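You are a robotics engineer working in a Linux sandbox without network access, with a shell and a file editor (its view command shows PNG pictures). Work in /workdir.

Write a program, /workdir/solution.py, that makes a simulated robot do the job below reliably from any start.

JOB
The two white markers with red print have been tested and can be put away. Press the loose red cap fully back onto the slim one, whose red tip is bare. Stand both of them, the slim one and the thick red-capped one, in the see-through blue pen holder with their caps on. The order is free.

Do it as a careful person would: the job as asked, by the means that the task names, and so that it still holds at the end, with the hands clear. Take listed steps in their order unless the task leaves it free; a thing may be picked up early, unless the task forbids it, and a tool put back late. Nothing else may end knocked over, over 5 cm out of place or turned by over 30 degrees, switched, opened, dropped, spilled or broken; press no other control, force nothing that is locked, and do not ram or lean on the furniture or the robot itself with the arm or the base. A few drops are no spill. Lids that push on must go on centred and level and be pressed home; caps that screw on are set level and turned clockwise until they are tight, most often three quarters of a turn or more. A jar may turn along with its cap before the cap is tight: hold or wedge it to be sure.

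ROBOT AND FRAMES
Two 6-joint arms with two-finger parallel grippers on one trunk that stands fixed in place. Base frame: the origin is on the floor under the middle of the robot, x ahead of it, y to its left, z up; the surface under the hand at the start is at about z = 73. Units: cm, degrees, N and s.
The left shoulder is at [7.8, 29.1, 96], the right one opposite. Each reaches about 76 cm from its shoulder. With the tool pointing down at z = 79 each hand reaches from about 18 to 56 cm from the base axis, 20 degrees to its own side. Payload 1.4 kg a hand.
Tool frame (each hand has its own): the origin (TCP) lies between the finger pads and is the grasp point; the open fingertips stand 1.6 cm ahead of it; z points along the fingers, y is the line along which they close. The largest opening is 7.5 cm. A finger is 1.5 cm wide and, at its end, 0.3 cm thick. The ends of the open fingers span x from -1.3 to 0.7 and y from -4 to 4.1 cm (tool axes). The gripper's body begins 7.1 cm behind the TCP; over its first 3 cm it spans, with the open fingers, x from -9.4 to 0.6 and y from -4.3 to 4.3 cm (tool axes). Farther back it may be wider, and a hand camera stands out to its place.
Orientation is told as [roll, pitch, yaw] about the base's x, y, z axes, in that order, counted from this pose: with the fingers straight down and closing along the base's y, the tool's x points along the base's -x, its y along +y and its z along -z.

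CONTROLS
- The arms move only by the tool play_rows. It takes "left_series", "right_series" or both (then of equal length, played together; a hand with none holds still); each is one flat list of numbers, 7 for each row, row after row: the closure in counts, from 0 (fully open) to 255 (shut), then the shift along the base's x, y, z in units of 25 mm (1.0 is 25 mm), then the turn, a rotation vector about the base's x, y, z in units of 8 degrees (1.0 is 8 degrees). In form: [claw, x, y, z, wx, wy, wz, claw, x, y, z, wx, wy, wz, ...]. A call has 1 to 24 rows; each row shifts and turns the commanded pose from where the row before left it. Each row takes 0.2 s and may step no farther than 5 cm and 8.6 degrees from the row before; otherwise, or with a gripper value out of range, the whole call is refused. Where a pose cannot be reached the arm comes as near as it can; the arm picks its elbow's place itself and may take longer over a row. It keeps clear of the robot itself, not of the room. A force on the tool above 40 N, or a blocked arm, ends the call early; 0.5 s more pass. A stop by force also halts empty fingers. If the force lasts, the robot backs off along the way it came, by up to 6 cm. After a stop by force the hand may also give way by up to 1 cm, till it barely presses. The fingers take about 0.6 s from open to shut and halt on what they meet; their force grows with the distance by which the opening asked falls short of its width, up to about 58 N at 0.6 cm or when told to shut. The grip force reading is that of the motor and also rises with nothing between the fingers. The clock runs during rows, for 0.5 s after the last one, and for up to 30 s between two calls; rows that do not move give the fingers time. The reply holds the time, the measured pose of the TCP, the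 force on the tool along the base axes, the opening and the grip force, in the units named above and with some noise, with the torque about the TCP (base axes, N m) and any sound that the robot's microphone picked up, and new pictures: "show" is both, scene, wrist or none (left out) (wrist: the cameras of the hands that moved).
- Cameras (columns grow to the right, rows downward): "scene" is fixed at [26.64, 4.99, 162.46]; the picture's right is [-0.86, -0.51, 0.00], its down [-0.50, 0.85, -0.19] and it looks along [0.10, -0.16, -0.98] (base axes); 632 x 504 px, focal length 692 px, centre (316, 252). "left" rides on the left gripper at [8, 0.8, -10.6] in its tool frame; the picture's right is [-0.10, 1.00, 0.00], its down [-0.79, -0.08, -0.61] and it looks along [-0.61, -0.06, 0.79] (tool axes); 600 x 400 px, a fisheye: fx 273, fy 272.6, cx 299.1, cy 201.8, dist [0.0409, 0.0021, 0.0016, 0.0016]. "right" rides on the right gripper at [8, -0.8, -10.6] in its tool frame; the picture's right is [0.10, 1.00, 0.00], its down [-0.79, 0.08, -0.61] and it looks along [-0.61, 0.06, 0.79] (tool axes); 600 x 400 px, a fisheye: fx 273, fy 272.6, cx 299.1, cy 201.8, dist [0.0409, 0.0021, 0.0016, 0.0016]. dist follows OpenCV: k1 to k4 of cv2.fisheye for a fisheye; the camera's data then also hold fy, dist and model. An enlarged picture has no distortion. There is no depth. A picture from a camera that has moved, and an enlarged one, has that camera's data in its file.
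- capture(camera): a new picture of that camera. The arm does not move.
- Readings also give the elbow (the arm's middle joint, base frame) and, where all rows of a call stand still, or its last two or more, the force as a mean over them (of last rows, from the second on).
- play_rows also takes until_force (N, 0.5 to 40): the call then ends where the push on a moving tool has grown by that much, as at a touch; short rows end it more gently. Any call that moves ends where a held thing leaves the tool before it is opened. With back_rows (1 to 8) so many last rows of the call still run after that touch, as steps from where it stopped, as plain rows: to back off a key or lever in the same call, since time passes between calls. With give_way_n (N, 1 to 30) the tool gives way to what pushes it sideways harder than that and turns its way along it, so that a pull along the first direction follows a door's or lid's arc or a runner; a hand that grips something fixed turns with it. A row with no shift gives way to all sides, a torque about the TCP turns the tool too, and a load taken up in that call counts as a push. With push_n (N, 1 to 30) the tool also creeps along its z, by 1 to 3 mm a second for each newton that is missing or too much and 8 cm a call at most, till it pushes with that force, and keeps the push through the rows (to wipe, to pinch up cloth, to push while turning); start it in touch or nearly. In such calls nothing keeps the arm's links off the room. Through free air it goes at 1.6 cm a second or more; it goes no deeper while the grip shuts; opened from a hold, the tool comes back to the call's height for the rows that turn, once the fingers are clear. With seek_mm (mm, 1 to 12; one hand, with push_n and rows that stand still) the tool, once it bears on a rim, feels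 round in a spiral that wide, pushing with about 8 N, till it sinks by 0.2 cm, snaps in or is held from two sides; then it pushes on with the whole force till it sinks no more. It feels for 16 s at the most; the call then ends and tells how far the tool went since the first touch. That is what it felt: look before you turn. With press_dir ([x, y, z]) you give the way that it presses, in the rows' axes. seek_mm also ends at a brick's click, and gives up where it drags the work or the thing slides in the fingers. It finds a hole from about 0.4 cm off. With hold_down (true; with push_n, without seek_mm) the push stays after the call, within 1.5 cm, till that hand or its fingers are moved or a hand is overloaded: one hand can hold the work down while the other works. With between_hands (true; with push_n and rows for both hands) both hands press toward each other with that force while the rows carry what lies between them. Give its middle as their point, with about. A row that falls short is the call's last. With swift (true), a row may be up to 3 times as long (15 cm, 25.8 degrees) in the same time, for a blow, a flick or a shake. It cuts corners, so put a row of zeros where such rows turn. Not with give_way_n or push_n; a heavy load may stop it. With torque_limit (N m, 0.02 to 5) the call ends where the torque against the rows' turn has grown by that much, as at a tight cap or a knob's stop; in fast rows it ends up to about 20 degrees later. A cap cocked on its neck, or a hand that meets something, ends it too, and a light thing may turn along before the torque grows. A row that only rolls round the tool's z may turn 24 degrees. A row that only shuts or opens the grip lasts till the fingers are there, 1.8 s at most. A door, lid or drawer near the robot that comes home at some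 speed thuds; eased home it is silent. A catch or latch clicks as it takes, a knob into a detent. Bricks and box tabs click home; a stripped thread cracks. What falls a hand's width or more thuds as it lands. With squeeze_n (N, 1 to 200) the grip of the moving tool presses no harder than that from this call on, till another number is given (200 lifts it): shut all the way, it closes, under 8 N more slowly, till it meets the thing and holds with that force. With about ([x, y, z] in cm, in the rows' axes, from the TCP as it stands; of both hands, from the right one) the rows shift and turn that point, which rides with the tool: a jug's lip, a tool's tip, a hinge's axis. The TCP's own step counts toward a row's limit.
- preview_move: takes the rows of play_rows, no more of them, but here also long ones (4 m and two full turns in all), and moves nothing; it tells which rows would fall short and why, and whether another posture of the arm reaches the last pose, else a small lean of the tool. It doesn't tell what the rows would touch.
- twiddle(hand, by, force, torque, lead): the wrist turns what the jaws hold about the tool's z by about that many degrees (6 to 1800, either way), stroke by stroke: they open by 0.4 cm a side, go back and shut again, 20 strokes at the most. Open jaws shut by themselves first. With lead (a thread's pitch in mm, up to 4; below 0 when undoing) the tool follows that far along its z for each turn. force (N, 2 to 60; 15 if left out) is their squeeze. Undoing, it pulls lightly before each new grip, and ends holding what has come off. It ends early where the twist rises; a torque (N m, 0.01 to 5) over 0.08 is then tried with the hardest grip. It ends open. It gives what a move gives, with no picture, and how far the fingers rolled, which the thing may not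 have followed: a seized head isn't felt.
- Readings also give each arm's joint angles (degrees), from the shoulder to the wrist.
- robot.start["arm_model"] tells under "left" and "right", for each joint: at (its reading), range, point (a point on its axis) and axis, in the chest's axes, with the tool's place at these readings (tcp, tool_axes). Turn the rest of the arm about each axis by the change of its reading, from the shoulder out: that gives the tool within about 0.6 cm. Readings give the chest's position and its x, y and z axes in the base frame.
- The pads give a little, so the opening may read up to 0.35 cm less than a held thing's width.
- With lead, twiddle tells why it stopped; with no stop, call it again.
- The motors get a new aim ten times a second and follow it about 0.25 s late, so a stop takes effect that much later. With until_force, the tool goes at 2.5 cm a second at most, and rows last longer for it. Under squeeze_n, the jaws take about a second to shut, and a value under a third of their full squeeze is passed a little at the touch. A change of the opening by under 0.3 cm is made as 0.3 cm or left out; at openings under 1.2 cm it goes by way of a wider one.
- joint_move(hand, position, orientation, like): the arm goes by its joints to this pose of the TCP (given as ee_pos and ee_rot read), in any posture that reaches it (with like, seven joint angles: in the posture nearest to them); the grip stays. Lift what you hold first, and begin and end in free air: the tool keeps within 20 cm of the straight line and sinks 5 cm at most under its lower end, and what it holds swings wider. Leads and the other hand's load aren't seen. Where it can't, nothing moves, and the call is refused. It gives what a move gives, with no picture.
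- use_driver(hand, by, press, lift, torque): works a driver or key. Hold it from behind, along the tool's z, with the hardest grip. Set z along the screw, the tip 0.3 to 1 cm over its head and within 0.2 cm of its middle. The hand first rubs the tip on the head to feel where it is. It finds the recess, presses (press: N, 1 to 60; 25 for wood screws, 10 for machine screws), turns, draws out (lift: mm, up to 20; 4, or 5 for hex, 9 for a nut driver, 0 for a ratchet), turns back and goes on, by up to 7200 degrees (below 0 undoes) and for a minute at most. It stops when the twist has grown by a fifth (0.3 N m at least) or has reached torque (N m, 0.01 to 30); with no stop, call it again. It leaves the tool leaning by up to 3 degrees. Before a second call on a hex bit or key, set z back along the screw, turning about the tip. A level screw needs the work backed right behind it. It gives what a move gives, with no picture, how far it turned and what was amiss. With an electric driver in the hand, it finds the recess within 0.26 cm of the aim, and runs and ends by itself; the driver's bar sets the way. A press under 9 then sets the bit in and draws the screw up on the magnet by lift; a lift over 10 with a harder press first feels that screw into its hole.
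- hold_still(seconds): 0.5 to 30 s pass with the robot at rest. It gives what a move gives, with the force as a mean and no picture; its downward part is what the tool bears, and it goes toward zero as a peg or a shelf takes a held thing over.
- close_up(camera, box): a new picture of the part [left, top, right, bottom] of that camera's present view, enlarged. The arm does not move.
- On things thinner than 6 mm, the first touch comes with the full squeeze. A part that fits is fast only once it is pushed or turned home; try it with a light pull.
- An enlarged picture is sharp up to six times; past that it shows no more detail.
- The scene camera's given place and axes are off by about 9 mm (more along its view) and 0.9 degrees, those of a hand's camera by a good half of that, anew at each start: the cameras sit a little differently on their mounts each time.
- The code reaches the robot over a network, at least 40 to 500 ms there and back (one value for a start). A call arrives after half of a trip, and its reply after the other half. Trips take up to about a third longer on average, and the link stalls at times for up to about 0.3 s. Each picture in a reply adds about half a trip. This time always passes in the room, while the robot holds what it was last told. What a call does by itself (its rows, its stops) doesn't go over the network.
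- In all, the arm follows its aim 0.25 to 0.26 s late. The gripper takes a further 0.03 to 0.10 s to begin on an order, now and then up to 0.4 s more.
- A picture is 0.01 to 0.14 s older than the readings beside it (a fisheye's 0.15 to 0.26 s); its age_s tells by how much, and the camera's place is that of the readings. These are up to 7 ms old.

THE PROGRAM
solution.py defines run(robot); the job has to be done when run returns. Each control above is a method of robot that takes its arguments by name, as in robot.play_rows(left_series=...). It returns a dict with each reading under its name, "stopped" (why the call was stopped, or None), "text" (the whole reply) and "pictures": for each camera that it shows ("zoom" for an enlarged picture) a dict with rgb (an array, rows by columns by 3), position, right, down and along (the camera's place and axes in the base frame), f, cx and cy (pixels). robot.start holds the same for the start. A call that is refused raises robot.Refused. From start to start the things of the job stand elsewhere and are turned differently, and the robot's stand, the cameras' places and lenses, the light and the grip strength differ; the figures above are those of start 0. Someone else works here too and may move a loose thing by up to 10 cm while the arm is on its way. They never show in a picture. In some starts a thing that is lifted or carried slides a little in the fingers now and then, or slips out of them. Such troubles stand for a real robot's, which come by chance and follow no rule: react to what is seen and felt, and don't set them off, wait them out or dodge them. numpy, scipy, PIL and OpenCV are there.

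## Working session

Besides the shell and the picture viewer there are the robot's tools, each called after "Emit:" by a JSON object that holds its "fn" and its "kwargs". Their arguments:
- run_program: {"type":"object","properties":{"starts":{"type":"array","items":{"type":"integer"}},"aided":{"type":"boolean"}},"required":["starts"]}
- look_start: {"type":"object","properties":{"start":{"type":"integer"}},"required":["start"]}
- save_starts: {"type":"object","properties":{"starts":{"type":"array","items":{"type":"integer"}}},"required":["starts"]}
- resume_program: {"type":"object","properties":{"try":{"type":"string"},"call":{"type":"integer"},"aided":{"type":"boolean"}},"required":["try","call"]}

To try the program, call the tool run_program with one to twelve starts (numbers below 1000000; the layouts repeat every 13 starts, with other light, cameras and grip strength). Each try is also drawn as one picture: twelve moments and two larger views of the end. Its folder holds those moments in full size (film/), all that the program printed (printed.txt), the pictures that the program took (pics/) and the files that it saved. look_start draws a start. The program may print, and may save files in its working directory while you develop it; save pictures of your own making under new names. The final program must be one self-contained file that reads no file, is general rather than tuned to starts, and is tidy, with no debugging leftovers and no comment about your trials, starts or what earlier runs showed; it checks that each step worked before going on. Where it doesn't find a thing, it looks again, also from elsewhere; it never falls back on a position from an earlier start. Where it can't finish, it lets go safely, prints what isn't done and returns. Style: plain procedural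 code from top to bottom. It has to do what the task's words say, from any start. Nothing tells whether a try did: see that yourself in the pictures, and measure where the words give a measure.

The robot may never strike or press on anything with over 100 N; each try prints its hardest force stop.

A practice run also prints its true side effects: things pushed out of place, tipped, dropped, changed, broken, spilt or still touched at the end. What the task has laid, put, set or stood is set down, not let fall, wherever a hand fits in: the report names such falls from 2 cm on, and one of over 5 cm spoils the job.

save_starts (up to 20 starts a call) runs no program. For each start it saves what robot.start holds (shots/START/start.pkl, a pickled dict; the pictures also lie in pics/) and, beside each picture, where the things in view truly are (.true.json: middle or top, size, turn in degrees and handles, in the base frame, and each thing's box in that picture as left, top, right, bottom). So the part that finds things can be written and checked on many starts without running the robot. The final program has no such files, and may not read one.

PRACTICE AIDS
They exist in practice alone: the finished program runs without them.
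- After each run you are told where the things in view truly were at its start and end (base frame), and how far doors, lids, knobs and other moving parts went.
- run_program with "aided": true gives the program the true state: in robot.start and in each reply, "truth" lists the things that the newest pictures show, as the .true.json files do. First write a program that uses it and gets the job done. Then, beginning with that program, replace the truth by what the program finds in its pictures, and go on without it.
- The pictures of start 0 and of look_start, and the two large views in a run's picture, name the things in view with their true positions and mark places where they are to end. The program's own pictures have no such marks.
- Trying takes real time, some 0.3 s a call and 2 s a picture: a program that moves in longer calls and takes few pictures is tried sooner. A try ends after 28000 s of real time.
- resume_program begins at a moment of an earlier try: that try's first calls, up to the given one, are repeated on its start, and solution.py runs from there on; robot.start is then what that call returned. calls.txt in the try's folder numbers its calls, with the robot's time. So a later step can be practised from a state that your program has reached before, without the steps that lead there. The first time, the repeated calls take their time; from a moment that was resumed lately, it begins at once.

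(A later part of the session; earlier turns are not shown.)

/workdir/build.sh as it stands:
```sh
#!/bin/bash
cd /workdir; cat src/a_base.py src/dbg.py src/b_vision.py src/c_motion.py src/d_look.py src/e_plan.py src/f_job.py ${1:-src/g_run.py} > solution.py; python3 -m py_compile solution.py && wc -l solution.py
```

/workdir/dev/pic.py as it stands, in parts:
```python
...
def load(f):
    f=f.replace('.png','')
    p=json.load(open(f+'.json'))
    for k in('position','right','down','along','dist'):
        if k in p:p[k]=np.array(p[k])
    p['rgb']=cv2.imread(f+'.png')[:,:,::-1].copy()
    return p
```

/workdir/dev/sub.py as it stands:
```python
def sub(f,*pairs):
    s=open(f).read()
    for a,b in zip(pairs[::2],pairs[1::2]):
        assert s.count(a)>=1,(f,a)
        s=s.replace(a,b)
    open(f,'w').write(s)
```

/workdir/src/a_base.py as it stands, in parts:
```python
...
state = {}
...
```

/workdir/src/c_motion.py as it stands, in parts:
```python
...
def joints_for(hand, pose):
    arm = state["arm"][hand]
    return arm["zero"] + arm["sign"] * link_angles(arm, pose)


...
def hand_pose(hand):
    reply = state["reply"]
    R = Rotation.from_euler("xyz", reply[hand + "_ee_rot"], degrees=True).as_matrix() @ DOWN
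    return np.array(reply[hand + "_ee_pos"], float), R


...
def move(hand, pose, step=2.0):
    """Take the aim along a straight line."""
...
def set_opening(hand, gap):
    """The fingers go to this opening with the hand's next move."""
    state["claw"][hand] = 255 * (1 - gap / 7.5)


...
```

```bash
cd /workdir; python3 - <<'EOF'
import sys; sys.path.insert(0,'dev')
from sub import sub
sub('src/c_motion.py','255 * (1 - gap / 7.5)','255 * max(0.0, 1 - gap / 7.5)')
EOF
cut -c1-300 runs/011_start100/printed.txt | grep -v "slide \|rough 0.[0-4]"
```

```text
[0|0] travel left [25. 30. 95.] rows 6 spare 8.14
[2|1] KEYS [stopped, text, time, left_ee_pos, left_ee_rot, left_ft_force, left_torque, left_finger_gap, left_grip_force, left_joint angles, left_elbow, right_ee_pos, right_ee_rot, right_ft_force, right_torque, right_finger_gap, right_grip_force, right_joint angles, right_elbow, "left joints allow a 
[2|1] travel right [ 25. -30.  95.] rows 5 spare 2.15
[3|4]    holder {top: ([55.72, -3.03, 83.81]), spin: (48.86), score: 0.95, tilt: ([0.13, 0.23])}
[3|5]    find scene rough 0.69 thick mid [44.41  6.   73.85] axis [-0.01 -1.    0.  ] score 0.71
[3|6]    find scene rough 0.76 bare mid [ 44.54 -10.59  73.65] axis [-0.01 -1.    0.  ] score 0.86
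[3|7]    find scene rough 0.84 cap mid [34.6  -2.01 75.15] axis [0. 0. 1.] score 0.95
[3|7] SURVEY [55.68 -3.03 83.9 ] [thick mid [44.41  6.   73.85] axis [-0.01 -1.    0.  ] score 0.71, bare mid [ 44.54 -10.59  73.65] axis [-0.01 -1.    0.  ] score 0.86, cap mid [34.6  -2.01 75.15] axis [0. 0. 1.] score 0.95]
[3|7] TRUTH thick [44.8, 5.4, 73.8] y179 t90; slim [45.0, -11.6, 73.6] y180 t90; cap [34.9, -3.0, 75.1] y180 t0; holder [56.0, -3.9, 78.4] y9 t0
[3|7] take thick ((1.29), left, {name: thick, foot: ([12.03,  0.  ,  2.73]), axis: ([-0.99,  0.  , -0.14]), score: 1.0}, ([ 0.98, -0.01,  0.17]))
[3|7] travel left [44.17  0.63 81.87] rows 14 spare 0.3
[10|9]    pick thick mid [44.28  5.32 73.28] axis [ 0.04 -1.   -0.02] score 0.85 at [44.06  0.68 82.49]
[11|11]    pick thick mid [44.56  5.18 73.42] axis [ 0.04 -1.   -0.02] score 0.84 at [44.35 -0.05 76.96]
[16|16]    touch 0.77
[18|18]    gap 1.72
[19|20]    grip left {name: thick, foot: ([12.03,  0.  ,  2.73]), axis: ([-0.99,  0.  , -0.14]), score: 1.0} -> {name: thick, foot: ([12.02,  0.14,  3.88]), axis: ([-0.99,  0.01, -0.16]), score: 0.80} gap 1.72
[19|20] insertion left ((0.23), ([2.46, 0.05, 0.  ]), ([0.17, 0.98, 0.  ]))
[19|20] lookout ((1.34), (([ 50.02, -18.41,  98.48]), ([[-0.34, -0.91,  0.23],[-0.66,  0.41,  0.63],[-0.67,  0.07, -0.74]])))
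[19|20] travel right [ 50.02 -18.41  98.48] rows 9 spare 0.29
[22|21] TEXT [right hand out of reach, approached as far as the arm can: row 9 (row 9: the arm would meet the other arm; short by 0.6 cm and 2.0 degrees)]
[22|21] FAILED store_marker (thick,)
[22|21] travel left [31. 24. 88.] rows 25 spare 0.3
[23|22] TEXT [left hand out of reach, approached as far as the arm can: row 1 (row 1: the arm would meet the other arm; short by 3.3 cm and 0.0 degrees)]
[24|23] TEXT [left hand out of reach, approached as far as the arm can: row 1 (row 1: the arm would meet the other arm; short by 1.7 cm and 0.0 degrees)]
[24|23] travel left [31. 24. 88.] rows 15 spare 0.3
[25|24] TEXT [left hand out of reach, approached as far as the arm can: row 1 (row 1: the arm would meet the other arm; short by 3.3 cm and 0.0 degrees)]
[25|24] travel right [ 25. -30.  95.] rows 9 spare 0.3
[27|27]    holder {top: ([55.73, -3.03, 83.79]), spin: (48.85), score: 0.94, tilt: ([0.12, 0.21])}
[27|32]    find scene rough 0.85 cap mid [34.56 -2.02 75.15] axis [0. 0. 1.] score 0.95
[27|32] SURVEY [55.68 -3.03 83.9 ] [cap mid [34.56 -2.02 75.15] axis [0. 0. 1.] score 0.95]
[27|32] TRUTH thick [44.9, 5.7, 77.3] y179 t91; slim [45.0, -11.6, 73.6] y180 t90; cap [34.9, -3.0, 75.1] y180 t0; holder [56.0, -3.9, 78.4] y9 t0
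[27|32] insertion left ((0.25), ([2.46, 0.05, 0.  ]), ([0.5 , 0.87, 0.  ]))
[27|32] lookout ((1.37), (([ 43.47, -17.49, 104.31]), ([[-0.6 , -0.71,  0.36],[-0.57,  0.7 ,  0.43],[-0.56,  0.05, -0.83]])))
[27|32] travel right [ 43.47 -17.49 104.31] rows 7 spare 0.3
[32|33] travel left [56.34 -2.24 99.38] rows 32 spare -0.37
[33|34] TEXT [left hand out of reach, approached as far as the arm can: row 4 (row 4: the arm would meet the other arm; short by 3.6 cm and 0.0 degrees), the left forearm leant on something, up to 6 N]
[33|34] FAILED store_marker (thick,)
[33|34] travel left [31. 24. 88.] rows 13 spare 0.3
[37|35] travel right [ 25. -30.  95.] rows 7 spare 2.15
[39|38]    holder {top: ([55.73, -3.03, 83.8 ]), spin: (48.86), score: 0.95, tilt: ([0.13, 0.22])}
[39|39]    find scene rough 0.77 bare mid [ 44.55 -10.59  73.65] axis [-0.01 -1.    0.  ] score 0.86
[39|40]    find scene rough 0.85 cap mid [34.62 -2.   75.15] axis [0. 0. 1.] score 0.96
[39|40] SURVEY [55.68 -3.03 83.9 ] [bare mid [ 44.55 -10.59  73.65] axis [-0.01 -1.    0.  ] score 0.86, cap mid [34.62 -2.   75.15] axis [0. 0. 1.] score 0.96]
[39|40] TRUTH thick [25.5, 24.0, 85.5] y-84 t67; slim [45.0, -11.6, 73.6] y180 t90; cap [34.9, -3.0, 75.1] y180 t0; holder [56.0, -3.9, 78.4] y9 t0
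[39|40] insertion left ((0.24), ([-0.07, -2.46,  0.  ]), ([0.87, 0.5 , 0.  ]))
[39|40] lookout ((1.35), (([ 41.46, -11.17,  98.48]), ([[-0.69, -0.44,  0.58],[-0.29,  0.9 ,  0.34],[-0.67,  0.07, -0.74]])))
[39|40] travel right [ 41.46 -11.17  98.48] rows 8 spare 2.15
[43|41] travel left [54.42 -3.95 99.38] rows 18 spare 0.3
[47|43]    grip left {name: thick, foot: ([12.02,  0.14,  3.88]), axis: ([-0.99,  0.01, -0.16]), score: 0.80} -> {name: thick, foot: ([12.04,  0.15,  3.83]), axis: ([-0.99,  0.01, -0.15]), score: 0.55} gap 1.72
[47|44]    watch {top: ([56.52, -4.33, 82.78]), spin: (49.27), score: 0.80, tilt: ([-1.78,  0.64])} thick mid [54.75 -6.16 94.62] axis [-0.02  0.06  1.  ] score 0.64 own thick mid [55.78 -5.81 95.4 ] axis [-0.01  0.01  1.  ] score 0.56
[47|44]    holder for hand [57.5  -3.66 83.54] [57.36 -3.74 83.64] butt [55.83 -5.89 88.47]
[47|44] TRUTH thick [55.4, -5.5, 95.1] y-126 t5; slim [45.0, -11.6, 73.6] y180 t90; holder [56.0, -3.9, 78.4] y9 t0
[47|44] enter miss [-1.61  0.41  4.81] offset [-0.05 -2.46  0.  ]
[51|48]    watch {top: ([56.48, -4.36, 82.81]), spin: (49.26), score: 0.85, tilt: ([-1.85,  0.65])} thick mid [56.78 -6.59 91.02] axis [-0.03  0.04  1.  ] score 0.65 own thick mid [57.42 -6.15 91.78] axis [-0. -0.  1.] score 0.56
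[51|48]    holder for hand [56.93 -3.63 83.56] [56.8  -3.7  83.65] butt [57.44 -6.14 84.86]
[51|48] TRUTH thick [56.9, -6.1, 91.5] y-128 t5; slim [45.0, -11.6, 73.6] y180 t90; holder [56.0, -3.9, 78.4] y9 t0
[51|48] enter miss [ 0.66 -0.01  1.2 ] offset [-0.05 -2.46  0.  ]
[55|53]    watch {top: ([56.47, -4.37, 82.82]), spin: (49.27), score: 0.85, tilt: ([-2.  ,  0.77])} thick mid [55.42 -6.68 91.75] axis [-0.02  0.05  1.  ] score 0.65 own thick mid [56.76 -6.11 92.32] axis [-0.01  0.    1.  ] score 0.56
[55|53]    holder for hand [57.74 -3.47 83.38] [57.54 -3.57 83.53] butt [56.82 -6.15 85.4 ]
[55|53] TRUTH thick [56.4, -5.8, 92.0] y-128 t5; slim [45.0, -11.6, 73.6] y180 t90; holder [56.0, -3.9, 78.4] y9 t0
[55|53] enter miss [-0.78 -0.05  1.85] offset [-0.05 -2.46  0.  ]
[59|57]    watch {top: ([56.47, -4.39, 82.81]), spin: (49.37), score: 0.82, tilt: ([-1.84,  0.84])} thick mid [56.9  -6.49 90.92] axis [-0.03  0.04  1.  ] score 0.64 own thick mid [57.53 -6.02 91.7 ] axis [ 0. -0.  1.] score 0.56
[59|57]    holder for hand [56.88 -3.63 83.59] [56.76 -3.69 83.67] butt [57.5  -6.01 84.78]
[59|57] TRUTH thick [57.0, -6.0, 91.4] y-128 t5; slim [45.0, -11.6, 73.6] y180 t90; holder [56.0, -3.9, 78.4] y9 t0
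[59|57] enter miss [0.84 0.12 1.11] offset [-0.05 -2.46  0.  ]
[61|60]    watch {top: ([56.47, -4.4 , 82.84]), spin: (49.21), score: 0.86, tilt: ([-1.92,  0.74])} thick mid [56.57 -6.24 90.97] axis [-0.03  0.04  1.  ] score 0.66 own thick mid [56.8  -6.12 91.89] axis [-0.01  0.    1.  ] score 0.56
[61|60]    holder for hand [56.51 -4.   83.75] [56.45 -4.03 83.79] butt [56.84 -6.14 84.97]
[61|60] TRUTH thick [56.4, -5.8, 91.5] y-128 t5; slim [45.0, -11.6, 73.6] y180 t90; holder [56.0, -3.9, 78.4] y9 t0
[61|60] enter miss [0.37 0.38 1.16] offset [-0.06 -2.46  0.  ]
[64|62]    rim 0.85
[64|63]    watch {top: ([56.57, -4.36, 82.76]), spin: (49.35), score: 0.83, tilt: ([-1.86,  0.67])} thick mid [56.96 -6.85 90.77] axis [-0.12  0.2   0.97] score 0.35 own thick mid [56.51 -6.38 91.6 ] axis [-0.01  0.01  1.  ] score 0.56
[64|63]    holder for hand [55.38 -2.53 83.4 ] [53.55 -3.49 84.67] butt [56.61 -6.43 84.67]
[64|63] TRUTH thick [56.2, -6.1, 91.3] y-128 t6; slim [45.0, -11.6, 73.6] y180 t90; holder [56.0, -3.9, 78.4] y9 t0
[64|63] enter miss [ 2.92 -0.41 -0.03] offset [-0.05 -2.46  0.  ]
[68|67]    rim 1.37
[68|68]    watch {top: ([56.45, -4.41, 82.82]), spin: (49.18), score: 0.81, tilt: ([-1.97,  0.58])} thick mid [55.77 -5.23 91.58] axis [-0.09  0.16  0.98] score 0.31 own thick mid [53.51 -5.96 92.99] axis [-0.01  0.    1.  ] score 0.56
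[68|68]    holder for hand [53.62 -4.07 84.11] [50.8  -5.53 86.07] butt [53.57 -5.99 86.07]
[68|68] TRUTH thick [53.2, -5.7, 92.7] y-128 t5; slim [45.0, -11.6, 73.6] y180 t90; holder [56.0, -3.9, 78.4] y9 t0
[68|68] enter miss [ 2.7   2.06 -0.02] offset [-0.06 -2.46  0.  ]
[73|72]    rim 1.35
[74|73] FAILED store_marker (thick,)
[74|73] travel left [31. 24. 88.] rows 18 spare 0.3
[78|74] travel right [ 25. -30.  95.] rows 8 spare 2.15
[80|77]    holder {top: ([55.73, -3.03, 83.79]), spin: (48.87), score: 0.95, tilt: ([0.14, 0.19])}
[80|78]    find scene rough 0.77 bare mid [ 44.55 -10.6   73.65] axis [-0.01 -1.    0.  ] score 0.86
[80|79]    find scene rough 0.84 cap mid [34.58 -2.02 75.15] axis [0. 0. 1.] score 0.96
[80|79] SURVEY [55.68 -3.03 83.9 ] [bare mid [ 44.55 -10.6   73.65] axis [-0.01 -1.    0.  ] score 0.86, cap mid [34.58 -2.02 75.15] axis [0. 0. 1.] score 0.96]
[80|79] TRUTH thick [25.6, 23.7, 86.0] y-84 t66; slim [45.0, -11.6, 73.6] y180 t90; cap [34.9, -3.0, 75.1] y180 t0; holder [56.0, -3.9, 78.4] y9 t0
[80|79] insertion left ((0.27), ([-0.07, -2.46,  0.  ]), ([0.5 , 0.87, 0.  ]))
[80|79] lookout ((1.50), (([ 44.84, -21.69, 101.48]), ([[-0.45, -0.83,  0.33],[-0.59,  0.56,  0.58],[-0.67,  0.07, -0.74]])))
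[80|79] travel right [ 44.84 -21.69 101.48] rows 8 spare 0.3
[84|80] travel left [53.8  -4.69 99.38] rows 18 spare 0.3
[88|82]    grip left {name: thick, foot: ([12.04,  0.15,  3.83]), axis: ([-0.99,  0.01, -0.15]), score: 0.55} -> {name: thick, foot: ([12.01, -0.52,  3.74]), axis: ([-0.99,  0.05, -0.14]), score: 0.49} gap 1.72
[88|83]    watch {top: ([56.02, -3.79, 82.49]), spin: (49.87), score: 0.84, tilt: ([-2.24,  1.28])} thick mid [55.39 -4.47 94.37] axis [-0.04  0.06  1.  ] score 0.51 own thick mid [55.58 -6.09 95.68] axis [0.01 0.06 1.  ] score 0.49
[88|83]    holder for hand [55.86 -5.39 83.79] [55.84 -5.43 83.82] butt [55.49 -6.49 88.77]
[88|83] TRUTH thick [54.7, -5.6, 95.5] y-97 t5; slim [45.0, -11.6, 73.6] y180 t90; holder [56.0, -3.9, 78.4] y9 t0
[88|83] enter miss [-0.17  2.09  4.9 ] offset [-0.03 -2.46  0.  ]
[93|87]    watch {top: ([56.01, -3.74, 82.48]), spin: (51.17), score: 0.74, tilt: ([-1.61,  1.98])} thick mid [55.94 -5.77 90.33] axis [-0.04  0.01  1.  ] score 0.60 own thick mid [55.76 -7.91 91.98] axis [ 0. -0.  1.] score 0.49
[93|87]    holder for hand [55.53 -5.8  84.12] [55.58 -5.71 84.06] butt [55.74 -7.9  85.05]
[93|87] TRUTH thick [55.0, -7.3, 91.8] y-98 t7; slim [45.0, -11.6, 73.6] y180 t90; holder [56.0, -3.9, 78.4] y9 t0
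[93|87] enter miss [0.17 0.24 1.01] offset [ 0.03 -2.46  0.  ]
[95|88]    rim 0.63
[95|89]    watch {top: ([56.  , -3.77, 82.5 ]), spin: (51.10), score: 0.73, tilt: ([-1.72,  1.99])} thick mid [56.02 -5.66 89.93] axis [-0.04  0.02  1.  ] score 0.60 own thick mid [55.77 -7.91 91.6 ] axis [ 0. -0.  1.] score 0.49
[95|89]    holder for hand [55.48 -5.89 84.16] [55.05 -6.6  84.68] butt [55.76 -7.9  84.68]
[95|89] TRUTH thick [55.0, -7.3, 91.4] y-98 t7; slim [45.0, -11.6, 73.6] y180 t90; holder [56.0, -3.9, 78.4] y9 t0
[95|89] enter miss [0.71 1.14 0.  ] offset [ 0.03 -2.46  0.  ]
[101|95]    rim 1.5
[101|96]    watch {top: ([55.94, -3.94, 82.58]), spin: (50.41), score: 0.80, tilt: ([-1.99,  1.78])} thick mid [55.56 -6.56 91.32] axis [-0.04  0.04  1.  ] score 0.52 own thick mid [55.09 -9.14 93.13] axis [-0.01  0.01  1.  ] score 0.49
[101|96]    holder for hand [55.24 -6.32 84.38] [53.73 -8.81 86.21] butt [55.15 -9.19 86.21]
[101|96] TRUTH thick [54.3, -8.5, 92.9] y-98 t7; slim [45.0, -11.6, 73.6] y180 t90; holder [56.0, -3.9, 78.4] y9 t0
[101|96] enter miss [ 1.31  2.18 -0.02] offset [-0.   -2.46  0.  ]
[108|103]    rim 0.82
[108|104]    watch {top: ([56.13, -3.64, 82.4 ]), spin: (49.96), score: 0.75, tilt: ([-2.23,  1.16])} thick mid [56.47 -5.88 91.06] axis [-0.04  0.02  1.  ] score 0.50 own thick mid [ 53.83 -11.47  93.96] axis [-0.  0.  1.] score 0.49
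[108|104]    holder for hand [53.26 -9.09 85.29] [ 51.81 -11.47  87.03] butt [ 53.86 -11.5   87.03]
[108|104] TRUTH thick [53.0, -10.9, 93.7] y-98 t7; slim [45.0, -11.6, 73.6] y180 t90; holder [56.0, -3.9, 78.4] y9 t0
[108|104] enter miss [ 2.02  2.49 -0.01] offset [-0.02 -2.46  0.  ]
[114|110]    rim 1.53
[114|111]    watch {top: ([56.12, -3.68, 82.42]), spin: (410.66), score: 0.61, tilt: ([-1.78,  1.46])} thick mid [56.1  -5.96 91.86] axis [-0.03  0.03  1.  ] score 0.36 own thick mid [ 51.83 -13.95  95.5 ] axis [-0.    0.01  1.  ] score 0.49
[114|111]    holder for hand [ 51.62 -11.5   86.05] [ 49.53 -14.95  88.57] butt [ 51.85 -13.99  88.57]
[114|111] TRUTH thick [50.9, -13.5, 95.2] y-98 t7; slim [45.0, -11.6, 73.6] y180 t90; holder [56.0, -3.9, 78.4] y9 t0
[116|112] FAILED store_marker (thick,)
[116|112] put down 5.31
[116|112] travel left [28.86 12.49 79.81] rows 22 spare -0.62
[128|121]    set down -0.75
[132|124] travel left [25. 30. 95.] rows 13 spare 0.3
[135|125] travel right [ 25. -30.  95.] rows 8 spare 0.3
[137|128]    holder {top: ([55.72, -3.03, 83.81]), spin: (48.84), score: 0.95, tilt: ([0.13, 0.21])}
[137|129]    find scene rough 0.95 thick mid [29.21 19.14 73.85] axis [-0.11 -0.99  0.  ] score 0.91
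[137|130]    find scene rough 0.76 bare mid [ 44.55 -10.59  73.65] axis [-0.01 -1.    0.  ] score 0.86
[137|131]    find scene rough 0.84 cap mid [34.63 -2.   75.15] axis [0. 0. 1.] score 0.96
[137|131] SURVEY [55.68 -3.03 83.9 ] [thick mid [29.21 19.14 73.85] axis [-0.11 -0.99  0.  ] score 0.91, bare mid [ 44.55 -10.59  73.65] axis [-0.01 -1.    0.  ] score 0.86, cap mid [34.63 -2.   75.15] axis [0. 0. 1.] score 0.96]
[137|131] TRUTH thick [29.7, 18.4, 73.8] y174 t90; slim [45.0, -11.6, 73.6] y180 t90; cap [34.9, -3.0, 75.1] y180 t0; holder [56.0, -3.9, 78.4] y9 t0
[137|131] take cap ((0.04), left, {name: cap, foot: ([0.67, 0.  , 3.41]), axis: ([-0.37,  0.  , -0.93]), score: 1.0}, ([ 0.77, -0.64,  0.  ]))
[137|131] travel left [35.05 -1.5  83.41] rows 17 spare 0.3
[144|133]    pick cap mid [33.89 -2.94 74.94] axis [0.08 0.01 1.  ] score 0.95 at [34.83 -1.33 84.71]
[146|135]    pick cap mid [34.1  -3.1  75.09] axis [ 0.08 -0.    1.  ] score 0.89 at [34.6  -2.67 79.23]
[155|142]    gap 1.3
[157|144]    grip left {name: cap, foot: ([0.67, 0.  , 3.41]), axis: ([-0.37,  0.  , -0.93]), score: 1.0} -> {name: cap, foot: ([0.62, 0.2 , 3.06]), axis: ([-0.39,  0.  , -0.92]), score: 0.86} gap 1.3
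[157|144] travel left [31. 24. 88.] rows 19 spare 0.3
[162|145] take bare ((0.06), right, {name: bare, foot: ([-7.35,  0.  ,  3.57]), axis: ([ 0.94,  0.  , -0.34]), score: 1.0}, ([-1.  ,  0.01,  0.  ]))
[162|145] travel right [ 44.54 -12.37  81.49] rows 13 spare 0.3
[165|147]    pick bare mid [ 44.95 -11.34  72.85] axis [ 0.01 -1.    0.03] score 0.95 at [ 45.15 -12.17  82.09]
[167|149]    pick bare mid [ 45.05 -11.28  72.84] axis [ 0.01 -1.    0.03] score 0.90 at [ 44.82 -12.67  76.53]
[171|154]    touch 0.82
[173|156]    gap 1.12
[174|158]    grip right {name: bare, foot: ([-7.35,  0.  ,  3.57]), axis: ([ 0.94,  0.  , -0.34]), score: 1.0} -> {name: bare, foot: ([-6.62,  0.1 ,  3.81]), axis: ([ 0.92, -0.01, -0.38]), score: 0.56} gap 1.12
[174|158] capping ((0.64), ([27.,  0., 73.]), ([0.87, 0.5 , 0.  ]), ([ 0.64, -0.77,  0.  ]))
[174|158] travel right [27.48 -0.84 83.57] rows 25 spare 0.3
[182|161]    grip right {name: bare, foot: ([-6.62,  0.1 ,  3.81]), axis: ([ 0.92, -0.01, -0.38]), score: 0.56} -> {name: bare, foot: ([-6.82, -0.17,  3.86]), axis: ([ 0.93,  0.01, -0.38]), score: 0.54} gap 1.12
[189|169] stand -0.34
[189|169] travel left [26.83 -0.28 91.44] rows 18 spare 0.04
[193|171]    grip left {name: cap, foot: ([0.62, 0.2 , 3.06]), axis: ([-0.39,  0.  , -0.92]), score: 0.86} -> {name: cap, foot: ([0.57, 0.13, 3.33]), axis: ([-0.36,  0.02, -0.93]), score: 0.86} gap 1.22
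[193|172]    nib for left bare mid [25.28  0.51 78.68] axis [ 0.06 -0.04  1.  ] score 0.94 for right bare mid [27.16  0.17 79.04] axis [ 0.03 -0.02  1.  ] score 0.54
[196|175]    sight right bare mid [27.15  0.19 79.  ] axis [ 0.02 -0.03  1.  ] score 0.74 cap mid [26.71  0.45 89.04] axis [-0. -0.  1.] score 0.77
[196|176]    sight left bare mid [25.43  0.34 78.5 ] axis [ 0.07 -0.02  1.  ] score 0.91 cap mid [25.8   0.15 89.35] axis [-0.    0.01  1.  ] score 0.87
[196|176]    offset [-0.26 -0.2   2.  ] resid [-0.01  0.02 -0.   -0.02] tilts [-0.45  3.95] lean [-2.2   3.29  0.  ]
[196|176] align miss 0.33 gap 2.0 angle 3.96
[196|176] TRUTH slim [27.2, 0.2, 79.4] y60 t1; cap [26.6, 0.1, 89.8] y-179 t4
[200|181]    sight right bare mid [27.18  0.2  79.05] axis [ 0.02 -0.03  1.  ] score 0.66 cap mid [27.35 -0.37 88.34] axis [ 0.02 -0.03  1.  ] score 0.71
[200|182]    sight left bare mid [25.33  0.32 78.46] axis [ 0.08 -0.02  1.  ] score 0.88 cap mid [26.35  0.05 88.27] axis [ 0.03 -0.05  1.  ] score 0.90
[200|182]    offset [-0.01 -0.35  0.8 ] resid [ 0. -0.  0.  0.] tilts [ 0.2  -0.17] lean [ 0.25 -0.04  0.  ]
[200|182] align miss 0.32 gap 0.81 angle 0.25
[200|182] TRUTH slim [27.2, 0.2, 79.4] y60 t1; cap [27.1, -0.2, 88.6] y-179 t2
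[205|187]    sight right bare mid [27.18  0.2  78.98] axis [ 0.02 -0.03  1.  ] score 0.74 cap mid [27.38  0.03 88.55] axis [ 0.02 -0.03  1.  ] score 0.72
[205|188]    sight left bare mid [25.37  0.26 78.45] axis [ 0.08 -0.02  1.  ] score 0.88 cap mid [26.39  0.43 88.48] axis [ 0.03 -0.05  1.  ] score 0.89
[205|188]    offset [0.01 0.09 1.04] resid [ 0.   -0.    0.    0.01] tilts [0.09 0.12] lean [ 0.03  0.17 -0.  ]
[205|188] align miss 0.12 gap 1.04 angle 0.17
[205|188] TRUTH slim [27.3, 0.2, 79.4] y60 t1; cap [27.1, 0.2, 88.8] y-179 t2
[209|190] FAILED cap_marker ()
[209|190] travel left [31. 24. 88.] rows 18 spare 2.46
[213|191] travel right [ 31. -24.  88.] rows 17 spare 0.3
[217|194]    holder {top: ([55.73, -3.03, 83.79]), spin: (48.87), score: 0.95, tilt: ([0.15, 0.21])}
[217|195]    find scene rough 0.94 thick mid [29.22 19.15 73.85] axis [-0.11 -0.99  0.  ] score 0.86
[217|195] SURVEY [55.68 -3.03 83.9 ] [thick mid [29.22 19.15 73.85] axis [-0.11 -0.99  0.  ] score 0.86]
[217|195] TRUTH thick [29.7, 18.4, 73.8] y174 t90; slim [32.7, -23.1, 86.7] y95 t82; cap [30.4, 23.3, 88.6] y-39 t7; holder [56.0, -3.9, 78.4] y9 t0
[217|195] capping ((0.56), ([27.,  2., 73.]), ([0.87, 0.5 , 0.  ]), ([ 0.57, -0.82,  0.  ]))
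[217|195] travel right [27.61  1.19 83.83] rows 16 spare 0.3
[222|197]    grip right {name: bare, foot: ([-6.86, -0.12,  3.92]), axis: ([ 0.92, -0.  , -0.38]), score: 0.73} -> {name: bare, foot: ([-6.92, -0.2 ,  3.94]), axis: ([ 0.93,  0.01, -0.38]), score: 0.54} gap 1.12
[230|205] stand -0.51
[230|205] travel left [26.8   1.81 91.52] rows 18 spare 0.02
[234|207]    grip left {name: cap, foot: ([0.57, 0.13, 3.33]), axis: ([-0.36,  0.02, -0.93]), score: 0.86} -> {name: cap, foot: ([0.57, 0.12, 3.34]), axis: ([-0.36,  0.02, -0.93]), score: 0.85} gap 1.22
[234|208]    nib for left bare mid [25.15  2.46 78.55] axis [ 0.06 -0.03  1.  ] score 0.93 for right bare mid [27.09  2.13 78.88] axis [ 0.03 -0.02  1.  ] score 0.54
[236|210]    sight right bare mid [27.12  2.19 78.91] axis [ 0.02 -0.02  1.  ] score 0.77 cap mid [26.62  2.21 88.8 ] axis [ 0.01 -0.    1.  ] score 0.76
[236|211]    sight left bare mid [25.19  2.31 78.42] axis [ 0.07 -0.02  1.  ] score 0.90 cap mid [25.64  1.94 89.2 ] axis [0.01 0.01 1.  ] score 0.87
[236|211]    offset [-0.32 -0.42  1.84] resid [-0.    0.01 -0.   -0.02] tilts [0.26 3.47] lean [-1.44  3.18  0.  ]
[236|211] align miss 0.52 gap 1.84 angle 3.49
[236|211] TRUTH slim [27.2, 2.1, 79.4] y61 t1; cap [26.5, 1.8, 89.6] y176 t4
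[239|214]    sight right bare mid [27.12  2.18 78.87] axis [ 0.02 -0.02  1.  ] score 0.78 cap mid [27.09  1.89 88.37] axis [ 0.02 -0.02  1.  ] score 0.72
[239|215]    sight left bare mid [25.15  2.33 78.33] axis [ 0.08 -0.02  1.  ] score 0.88 cap mid [25.99  2.26 88.36] axis [ 0.03 -0.05  1.  ] score 0.90
[239|215]    offset [-0.2  -0.12  1.01] resid [ 0. -0.  0.  0.] tilts [ 0.27 -0.01] lean [0.24 0.12 0.  ]
[239|215] align miss 0.24 gap 1.01 angle 0.27
[239|215] TRUTH slim [27.2, 2.1, 79.4] y61 t1; cap [26.8, 2.0, 88.8] y176 t2
[251|229]    press 8 [-0.07  0.08  0.05] [0.04 0.27 0.23] F [-0.7, 0.0, 1.6] R [27.8   1.29 80.39]
[252|230]    press 14 [-0.06  0.12  0.02] [0.23 0.16 0.29] F [-1.3, 0.9, 7.0] R [27.8   1.29 80.39]
[254|231]    press 20 [ 0.    0.12 -0.1 ] [0.42 0.06 0.36] F [-1.1, 0.7, 13.0] R [27.8   1.29 80.38]
[254|232] TEXT [heard: snap]
[254|232]    press 26 [ 0.02  0.15 -0.24] [0.55 0.03 0.32] F [-2.6, 0.6, 18.2] R [27.8   1.29 80.37]
[254|232] TRUTH slim [27.2, 2.1, 79.4] y61 t1; cap [26.8, 2.0, 88.8] y176 t2
[256|234]    seat cap mid [27.19  2.11 84.27] axis [ 0.02 -0.03  1.  ] score 0.57 9.54
[260|236] travel left [25. 30. 95.] rows 19 spare 0.57
[264|237] put down 0.45
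[264|237] travel right [29.46 -3.03 78.72] rows 34 spare 0.3
[279|246]    set down 0.08
[283|249] travel right [ 25. -30.  95.] rows 18 spare 0.3
[287|252]    holder {top: ([55.73, -3.03, 83.8 ]), spin: (48.84), score: 0.95, tilt: ([0.12, 0.21])}
[287|253]    find scene rough 0.96 thick mid [29.21 19.15 73.85] axis [-0.11 -0.99  0.  ] score 0.91
[287|254]    find scene rough 0.96 slim mid [28.32 -0.84 73.65] axis [ 0.5  -0.87  0.  ] score 0.93
[287|254] SURVEY [55.68 -3.03 83.9 ] [thick mid [29.21 19.15 73.85] axis [-0.11 -0.99  0.  ] score 0.91, slim mid [28.32 -0.84 73.65] axis [ 0.5  -0.87  0.  ] score 0.93]
[287|254] TRUTH thick [29.7, 18.4, 73.8] y174 t90; slim [28.6, -1.5, 73.7] y-150 t90; cap [31.2, -5.9, 73.6] y30 t90; holder [56.0, -3.9, 78.4] y9 t0
[287|254] take slim ((0.33), right, {name: slim, foot: ([11.43,  0.  ,  4.36]), axis: ([-0.96,  0.  , -0.28]), score: 1.0}, ([0.87, 0.5 , 0.  ]))
[287|254] travel right [30.99 -5.52 81.69] rows 12 spare 0.3
[292|256]    pick slim mid [28.42 -2.39 73.27] axis [ 0.52 -0.86 -0.02] score 0.93 at [31.62 -5.12 81.99]
[294|258]    pick slim mid [28.52 -2.36 73.18] axis [ 0.51 -0.86 -0.02] score 0.89 at [31.11 -6.99 77.19]
[300|264]    touch 0.36
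[302|266]    gap 1.27
[303|268]    grip right {name: slim, foot: ([11.43,  0.  ,  4.36]), axis: ([-0.96,  0.  , -0.28]), score: 1.0} -> {name: slim, foot: ([11.26, -0.14,  5.39]), axis: ([-0.95,  0.01, -0.32]), score: 0.76} gap 1.27
[303|268] insertion right ((0.20), ([2.46, 0.05, 0.  ]), ([0., 1., 0.]))
[303|268] lookout ((1.38), (([52.88, 13.09, 98.33]), ([[-0.23,  0.97,  0.12],[ 0.71,  0.25, -0.66],[-0.67, -0.07, -0.74]])))
[303|268] travel left [52.88 13.09 98.33] rows 10 spare 8.14
[306|269] travel right [56.6  -2.94 99.29] rows 25 spare 0.3
[312|272]    grip right {name: slim, foot: ([11.26, -0.14,  5.39]), axis: ([-0.95,  0.01, -0.32]), score: 0.76} -> {name: slim, foot: ([11.29, -0.28,  5.41]), axis: ([-0.95,  0.01, -0.32]), score: 0.68} gap 1.25
[312|273]    watch {top: ([57.65, -0.54, 84.75]), spin: (295.99), score: 0.09, tilt: ([-0.86,  0.97])} slim mid [57.92 -2.63 94.75] axis [0.04 0.04 1.  ] score 0.72 own slim mid [58.47 -2.81 94.19] axis [-0.01 -0.    1.  ] score 0.68
[314|274] FAILED store_marker (slim,)
[314|274] travel left [25. 30. 95.] rows 10 spare 4.3
[317|275] travel right [ 31. -24.  88.] rows 18 spare 0.3
[321|278]    holder {top: ([55.75, -3.03, 83.76]), spin: (48.91), score: 0.95, tilt: ([0.18, 0.19])}
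[321|279]    find scene rough 0.95 thick mid [29.21 19.14 73.85] axis [-0.11 -0.99  0.  ] score 0.92
[321|279] SURVEY [55.68 -3.03 83.9 ] [thick mid [29.21 19.14 73.85] axis [-0.11 -0.99  0.  ] score 0.92]
[321|279] TRUTH thick [29.7, 18.4, 73.8] y174 t90; slim [26.6, -23.3, 84.3] y-82 t59; cap [31.0, -23.3, 86.9] y59 t59; holder [56.0, -3.9, 78.4] y9 t0
[321|279] insertion right ((0.22), ([2.46, 0.05, 0.  ]), ([-0.77,  0.64,  0.  ]))
[321|279] lookout ((1.33), (([ 41.22,   9.16, 104.16]), ([[-0.69,  0.58,  0.43],[ 0.45,  0.81, -0.36],[-0.56, -0.06, -0.83]])))
[321|279] travel left [ 41.22   9.16 104.16] rows 8 spare 8.14
[325|280] travel right [57.02 -4.06 99.33] rows 18 spare 0.3
[329|282]    grip right {name: slim, foot: ([11.29, -0.28,  5.41]), axis: ([-0.95,  0.01, -0.32]), score: 0.68} -> {name: slim, foot: ([11.37, -0.19,  5.46]), axis: ([-0.95,  0.01, -0.32]), score: 0.65} gap 1.25
[329|283]    watch {top: ([55.48, -4.14, 82.65]), spin: (50.85), score: 0.72, tilt: ([-0.95,  4.5 ])} slim mid [57.77 -2.98 93.7 ] axis [0.04 0.01 1.  ] score 0.69 own slim mid [58.42 -2.65 94.33] axis [-0.01 -0.01  1.  ] score 0.66
[329|283]    holder for hand [56.47 -3.67 83.28] [56.24 -3.47 83.53] butt [58.51 -2.6  87.53]
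[329|283] TRUTH thick [29.7, 18.4, 73.8] y174 t90; slim [57.6, -3.2, 94.5] y-25 t2; holder [56.0, -3.9, 78.4] y9 t0
[329|283] enter miss [-0.34  0.64  3.98] offset [2.46 0.14 0.  ]
[333|287]    watch {top: ([55.45, -4.1 , 82.73]), spin: (51.04), score: 0.77, tilt: ([-1.49,  4.27])} slim mid [57.65 -3.43 91.08] axis [0.04 0.02 1.  ] score 0.73 own slim mid [58.76 -3.34 91.53] axis [-0.  0.  1.] score 0.66
[333|287]    holder for hand [56.86 -3.86 83.18] [56.59 -3.63 83.47] butt [58.77 -3.35 84.73]
[333|287] TRUTH thick [29.7, 18.4, 73.8] y174 t90; slim [57.8, -3.7, 91.8] y-25 t1; holder [56.0, -3.9, 78.4] y9 t0
[333|287] enter miss [-0.29  0.15  1.26] offset [2.46 0.15 0.  ]
[338|293]    rim -1.67
[347|302]    floor -0.17
[351|306]    in holder left slim mid [58.12 -3.87 78.83] axis [0.05 0.05 1.  ] score 0.96
[351|306] travel left [25. 30. 95.] rows 8 spare 8.14
[353|307] travel right [ 25. -30.  95.] rows 14 spare 0.3
[357|310]    holder {top: ([55.68, -3.05, 83.88]), spin: (48.95), score: 0.95, tilt: ([0.07, 0.2 ])}
[357|311]    find scene rough 0.91 slim mid [29.42 19.29 73.65] axis [-0.11 -0.99  0.  ] score 0.75
[357|311] TRUTH thick [29.7, 18.4, 73.8] y174 t90; slim [58.7, -3.5, 79.9] y-25 t0; holder [56.0, -3.9, 78.4] y9 t0
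Not done: the thick marker does not stand in the holder.
Not done: the slim marker does not stand in the holder.
```

View /workdir/runs/011_start100/film.png

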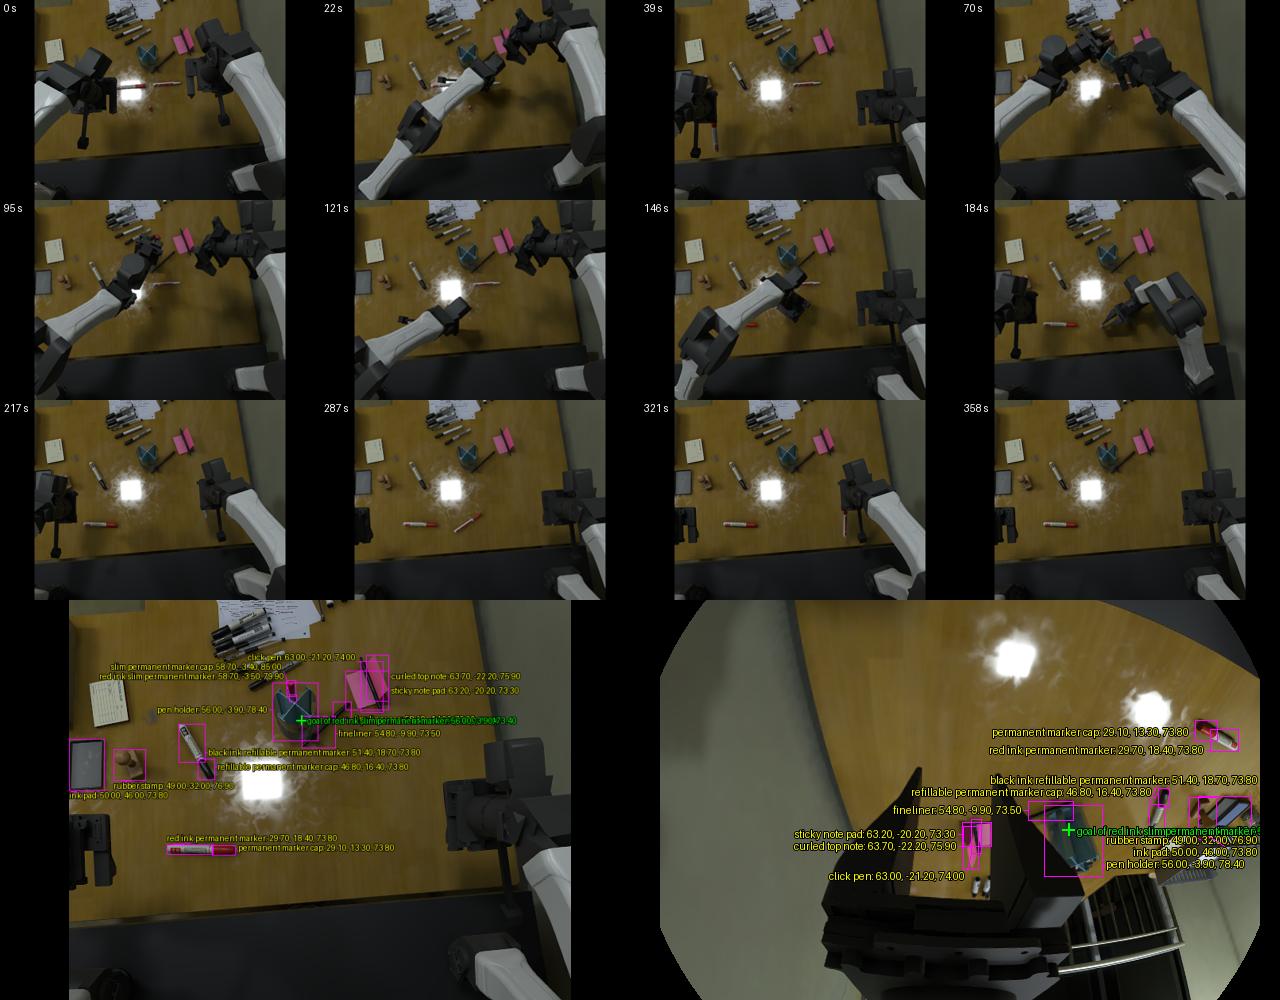

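```bash
cd /workdir && grep KEYS runs/011_start100/printed.txt; grep "slide" runs/011_start100/printed.txt; cd runs/011_start100; ls state*; ls fit* | tr '\n' ' '
```

```text
[2|1] KEYS [stopped, text, time, left_ee_pos, left_ee_rot, left_ft_force, left_torque, left_finger_gap, left_grip_force, left_joint angles, left_elbow, right_ee_pos, right_ee_rot, right_ft_force, right_torque, right_finger_gap, right_grip_force, right_joint angles, right_elbow, "left joints allow a turn about the tools z of", chest position, chest axes, truth, pictures]
[207|189]    slide 4.38 [ 0.12 -0.15 -0.01] lag 1.32 R [27.83 -0.65 80.43]
[241|216]    slide 4.22 [-0.06 -0.18 -0.  ] lag 1.46 R [27.78  1.28 80.4 ]
[242|217]    slide 3.88 [ 0.06 -0.17 -0.01] lag 1.53 R [27.78  1.28 80.4 ]
[242|218]    slide 3.46 [-0.01 -0.09 -0.  ] lag 1.5 R [27.78  1.28 80.4 ]
[243|219]    slide 3.05 [-0.03  0.03  0.  ] lag 1.5 R [27.79  1.28 80.4 ]
[244|220]    slide 2.65 [ 0.01 -0.06 -0.  ] lag 1.49 R [27.79  1.28 80.4 ]
[245|221]    slide 2.28 [ 0.07 -0.05 -0.  ] lag 1.52 R [27.79  1.28 80.4 ]
[246|222]    slide 1.84 [-0.03  0.03  0.  ] lag 1.49 R [27.79  1.28 80.4 ]
[246|223]    slide 1.42 [ 0.   -0.01 -0.  ] lag 1.47 R [27.79  1.28 80.4 ]
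[247|224]    slide 1.02 [ 0.05 -0.07 -0.  ] lag 1.46 R [27.79  1.29 80.4 ]
[248|225]    slide 0.61 [ 0.03 -0.06 -0.  ] lag 1.45 R [27.79  1.29 80.4 ]
[249|226]    slide 0.25 [ 0.08 -0.12 -0.  ] lag 1.49 R [27.79  1.29 80.4 ]
[250|227]    slide 0.18 [ 0.08 -0.14 -0.  ] lag 1.82 R [27.8   1.29 80.39]
[251|228]    slide 0.14 [ 0.1  -0.14 -0.01] lag 2.19 R [27.8   1.29 80.39]
state_043_insert.pkl
state_082_insert.pkl
state_169_align.pkl
state_205_align.pkl
state_272_insert.pkl
state_282_insert.pkl
fit_001_holder.jpg fit_002_thick.jpg fit_003_bare.jpg fit_004_cap.jpg fit_005_thick.jpg fit_006_thick.jpg fit_007_thick.jpg fit_008_holder.jpg fit_009_bare.jpg fit_010_bare.jpg fit_011_bare.jpg fit_012_bare.jpg fit_013_cap.jpg fit_014_holder.jpg fit_015_bare.jpg fit_016_cap.jpg fit_017_thick.jpg fit_018_holder.jpg fit_019_thick.jpg fit_020_holder.jpg fit_021_thick.jpg fit_022_holder.jpg fit_023_thick.jpg fit_024_holder.jpg fit_025_thick.jpg fit_026_holder.jpg fit_027_thick.jpg fit_028_holder.jpg fit_029_thick.jpg fit_030_holder.jpg fit_031_thick.jpg fit_032_holder.jpg fit_033_bare.jpg fit_034_cap.jpg fit_035_thick.jpg fit_036_holder.jpg fit_037_thick.jpg fit_038_holder.jpg fit_039_thick.jpg fit_040_holder.jpg fit_041_thick.jpg fit_042_holder.jpg fit_043_thick.jpg fit_044_holder.jpg fit_045_thick.jpg fit_046_holder.jpg fit_047_thick.jpg fit_048_holder.jpg fit_049_thick.jpg fit_050_bare.jpg fit_051_cap.jpg fit_052_cap.jpg fit_053_cap.jpg fit_054_cap.jpg fit_055_bare.jpg fit_056_bare.jpg fit_057_bare.jpg fit_058_bare.jpg fit_059_cap.jpg fit_060_bare.jpg fit_061_bare.jpg fit_062_cap.jpg fit_063_bare.jpg fit_064_cap.jpg fit_065_bare.jpg fit_066_cap.jpg fit_067_bare.jpg fit_068_cap.jpg fit_069_bare.jpg fit_070_cap.jpg fit_071_bare.jpg fit_072_cap.jpg fit_073_holder.jpg fit_074_thick.jpg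 fit_075_bare.jpg fit_076_cap.jpg fit_077_bare.jpg fit_078_bare.jpg fit_079_cap.jpg fit_080_bare.jpg fit_081_cap.jpg fit_082_bare.jpg fit_083_cap.jpg fit_084_bare.jpg fit_085_cap.jpg fit_086_cap.jpg fit_087_holder.jpg fit_088_thick.jpg fit_089_slim.jpg fit_090_slim.jpg fit_091_slim.jpg fit_092_slim.jpg fit_093_slim.jpg fit_094_holder.jpg fit_095_slim.jpg fit_096_holder.jpg fit_097_thick.jpg fit_098_slim.jpg fit_099_holder.jpg fit_100_slim.jpg fit_101_holder.jpg fit_102_slim.jpg fit_103_slim.jpg fit_104_holder.jpg fit_105_slim.jpg 
```

```bash
cd /workdir && cat > dev/res.py <<'EOF'


def restore(robot, path):
    import pickle
    state.clear()
    state.update(pickle.load(open("/workdir/runs/" + path, "rb")), robot=robot)
    state["reply"] = robot.hold_still(seconds=0.5)
EOF
cat dev/res.py > dev/x1.py; cat >> dev/x1.py <<'EOF'


def run(robot):
    restore(robot, "011_start100/state_043_insert.pkl")
    print(state["reply"]["text"])
    hand = "left"
    def log(tag):
        p, R = hand_pose(hand); a = state["aim"][hand]
        q, qa = joints_for(hand, (p, R)), joints_for(hand, a)
        print(tag, "p", p, "lag", a[0] - p, "q", q, "e", qa - q, "F", state["reply"][hand + "_ft_force"])
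    log("start")
    for d, n in [([0, 0, .4], 7), ([0, 0, -.4], 9), ([.4, 0, 0], 6), ([-.4, 0, 0], 8), ([0, .4, 0], 5), ([0, -.4, 0], 7)]:
        for i in range(n):
            a = state["aim"][hand]
            move(hand, (a[0] + d, a[1]))
            log(str(d))
EOF
./build.sh dev/x1.py
```

```text
1496 solution.py
```

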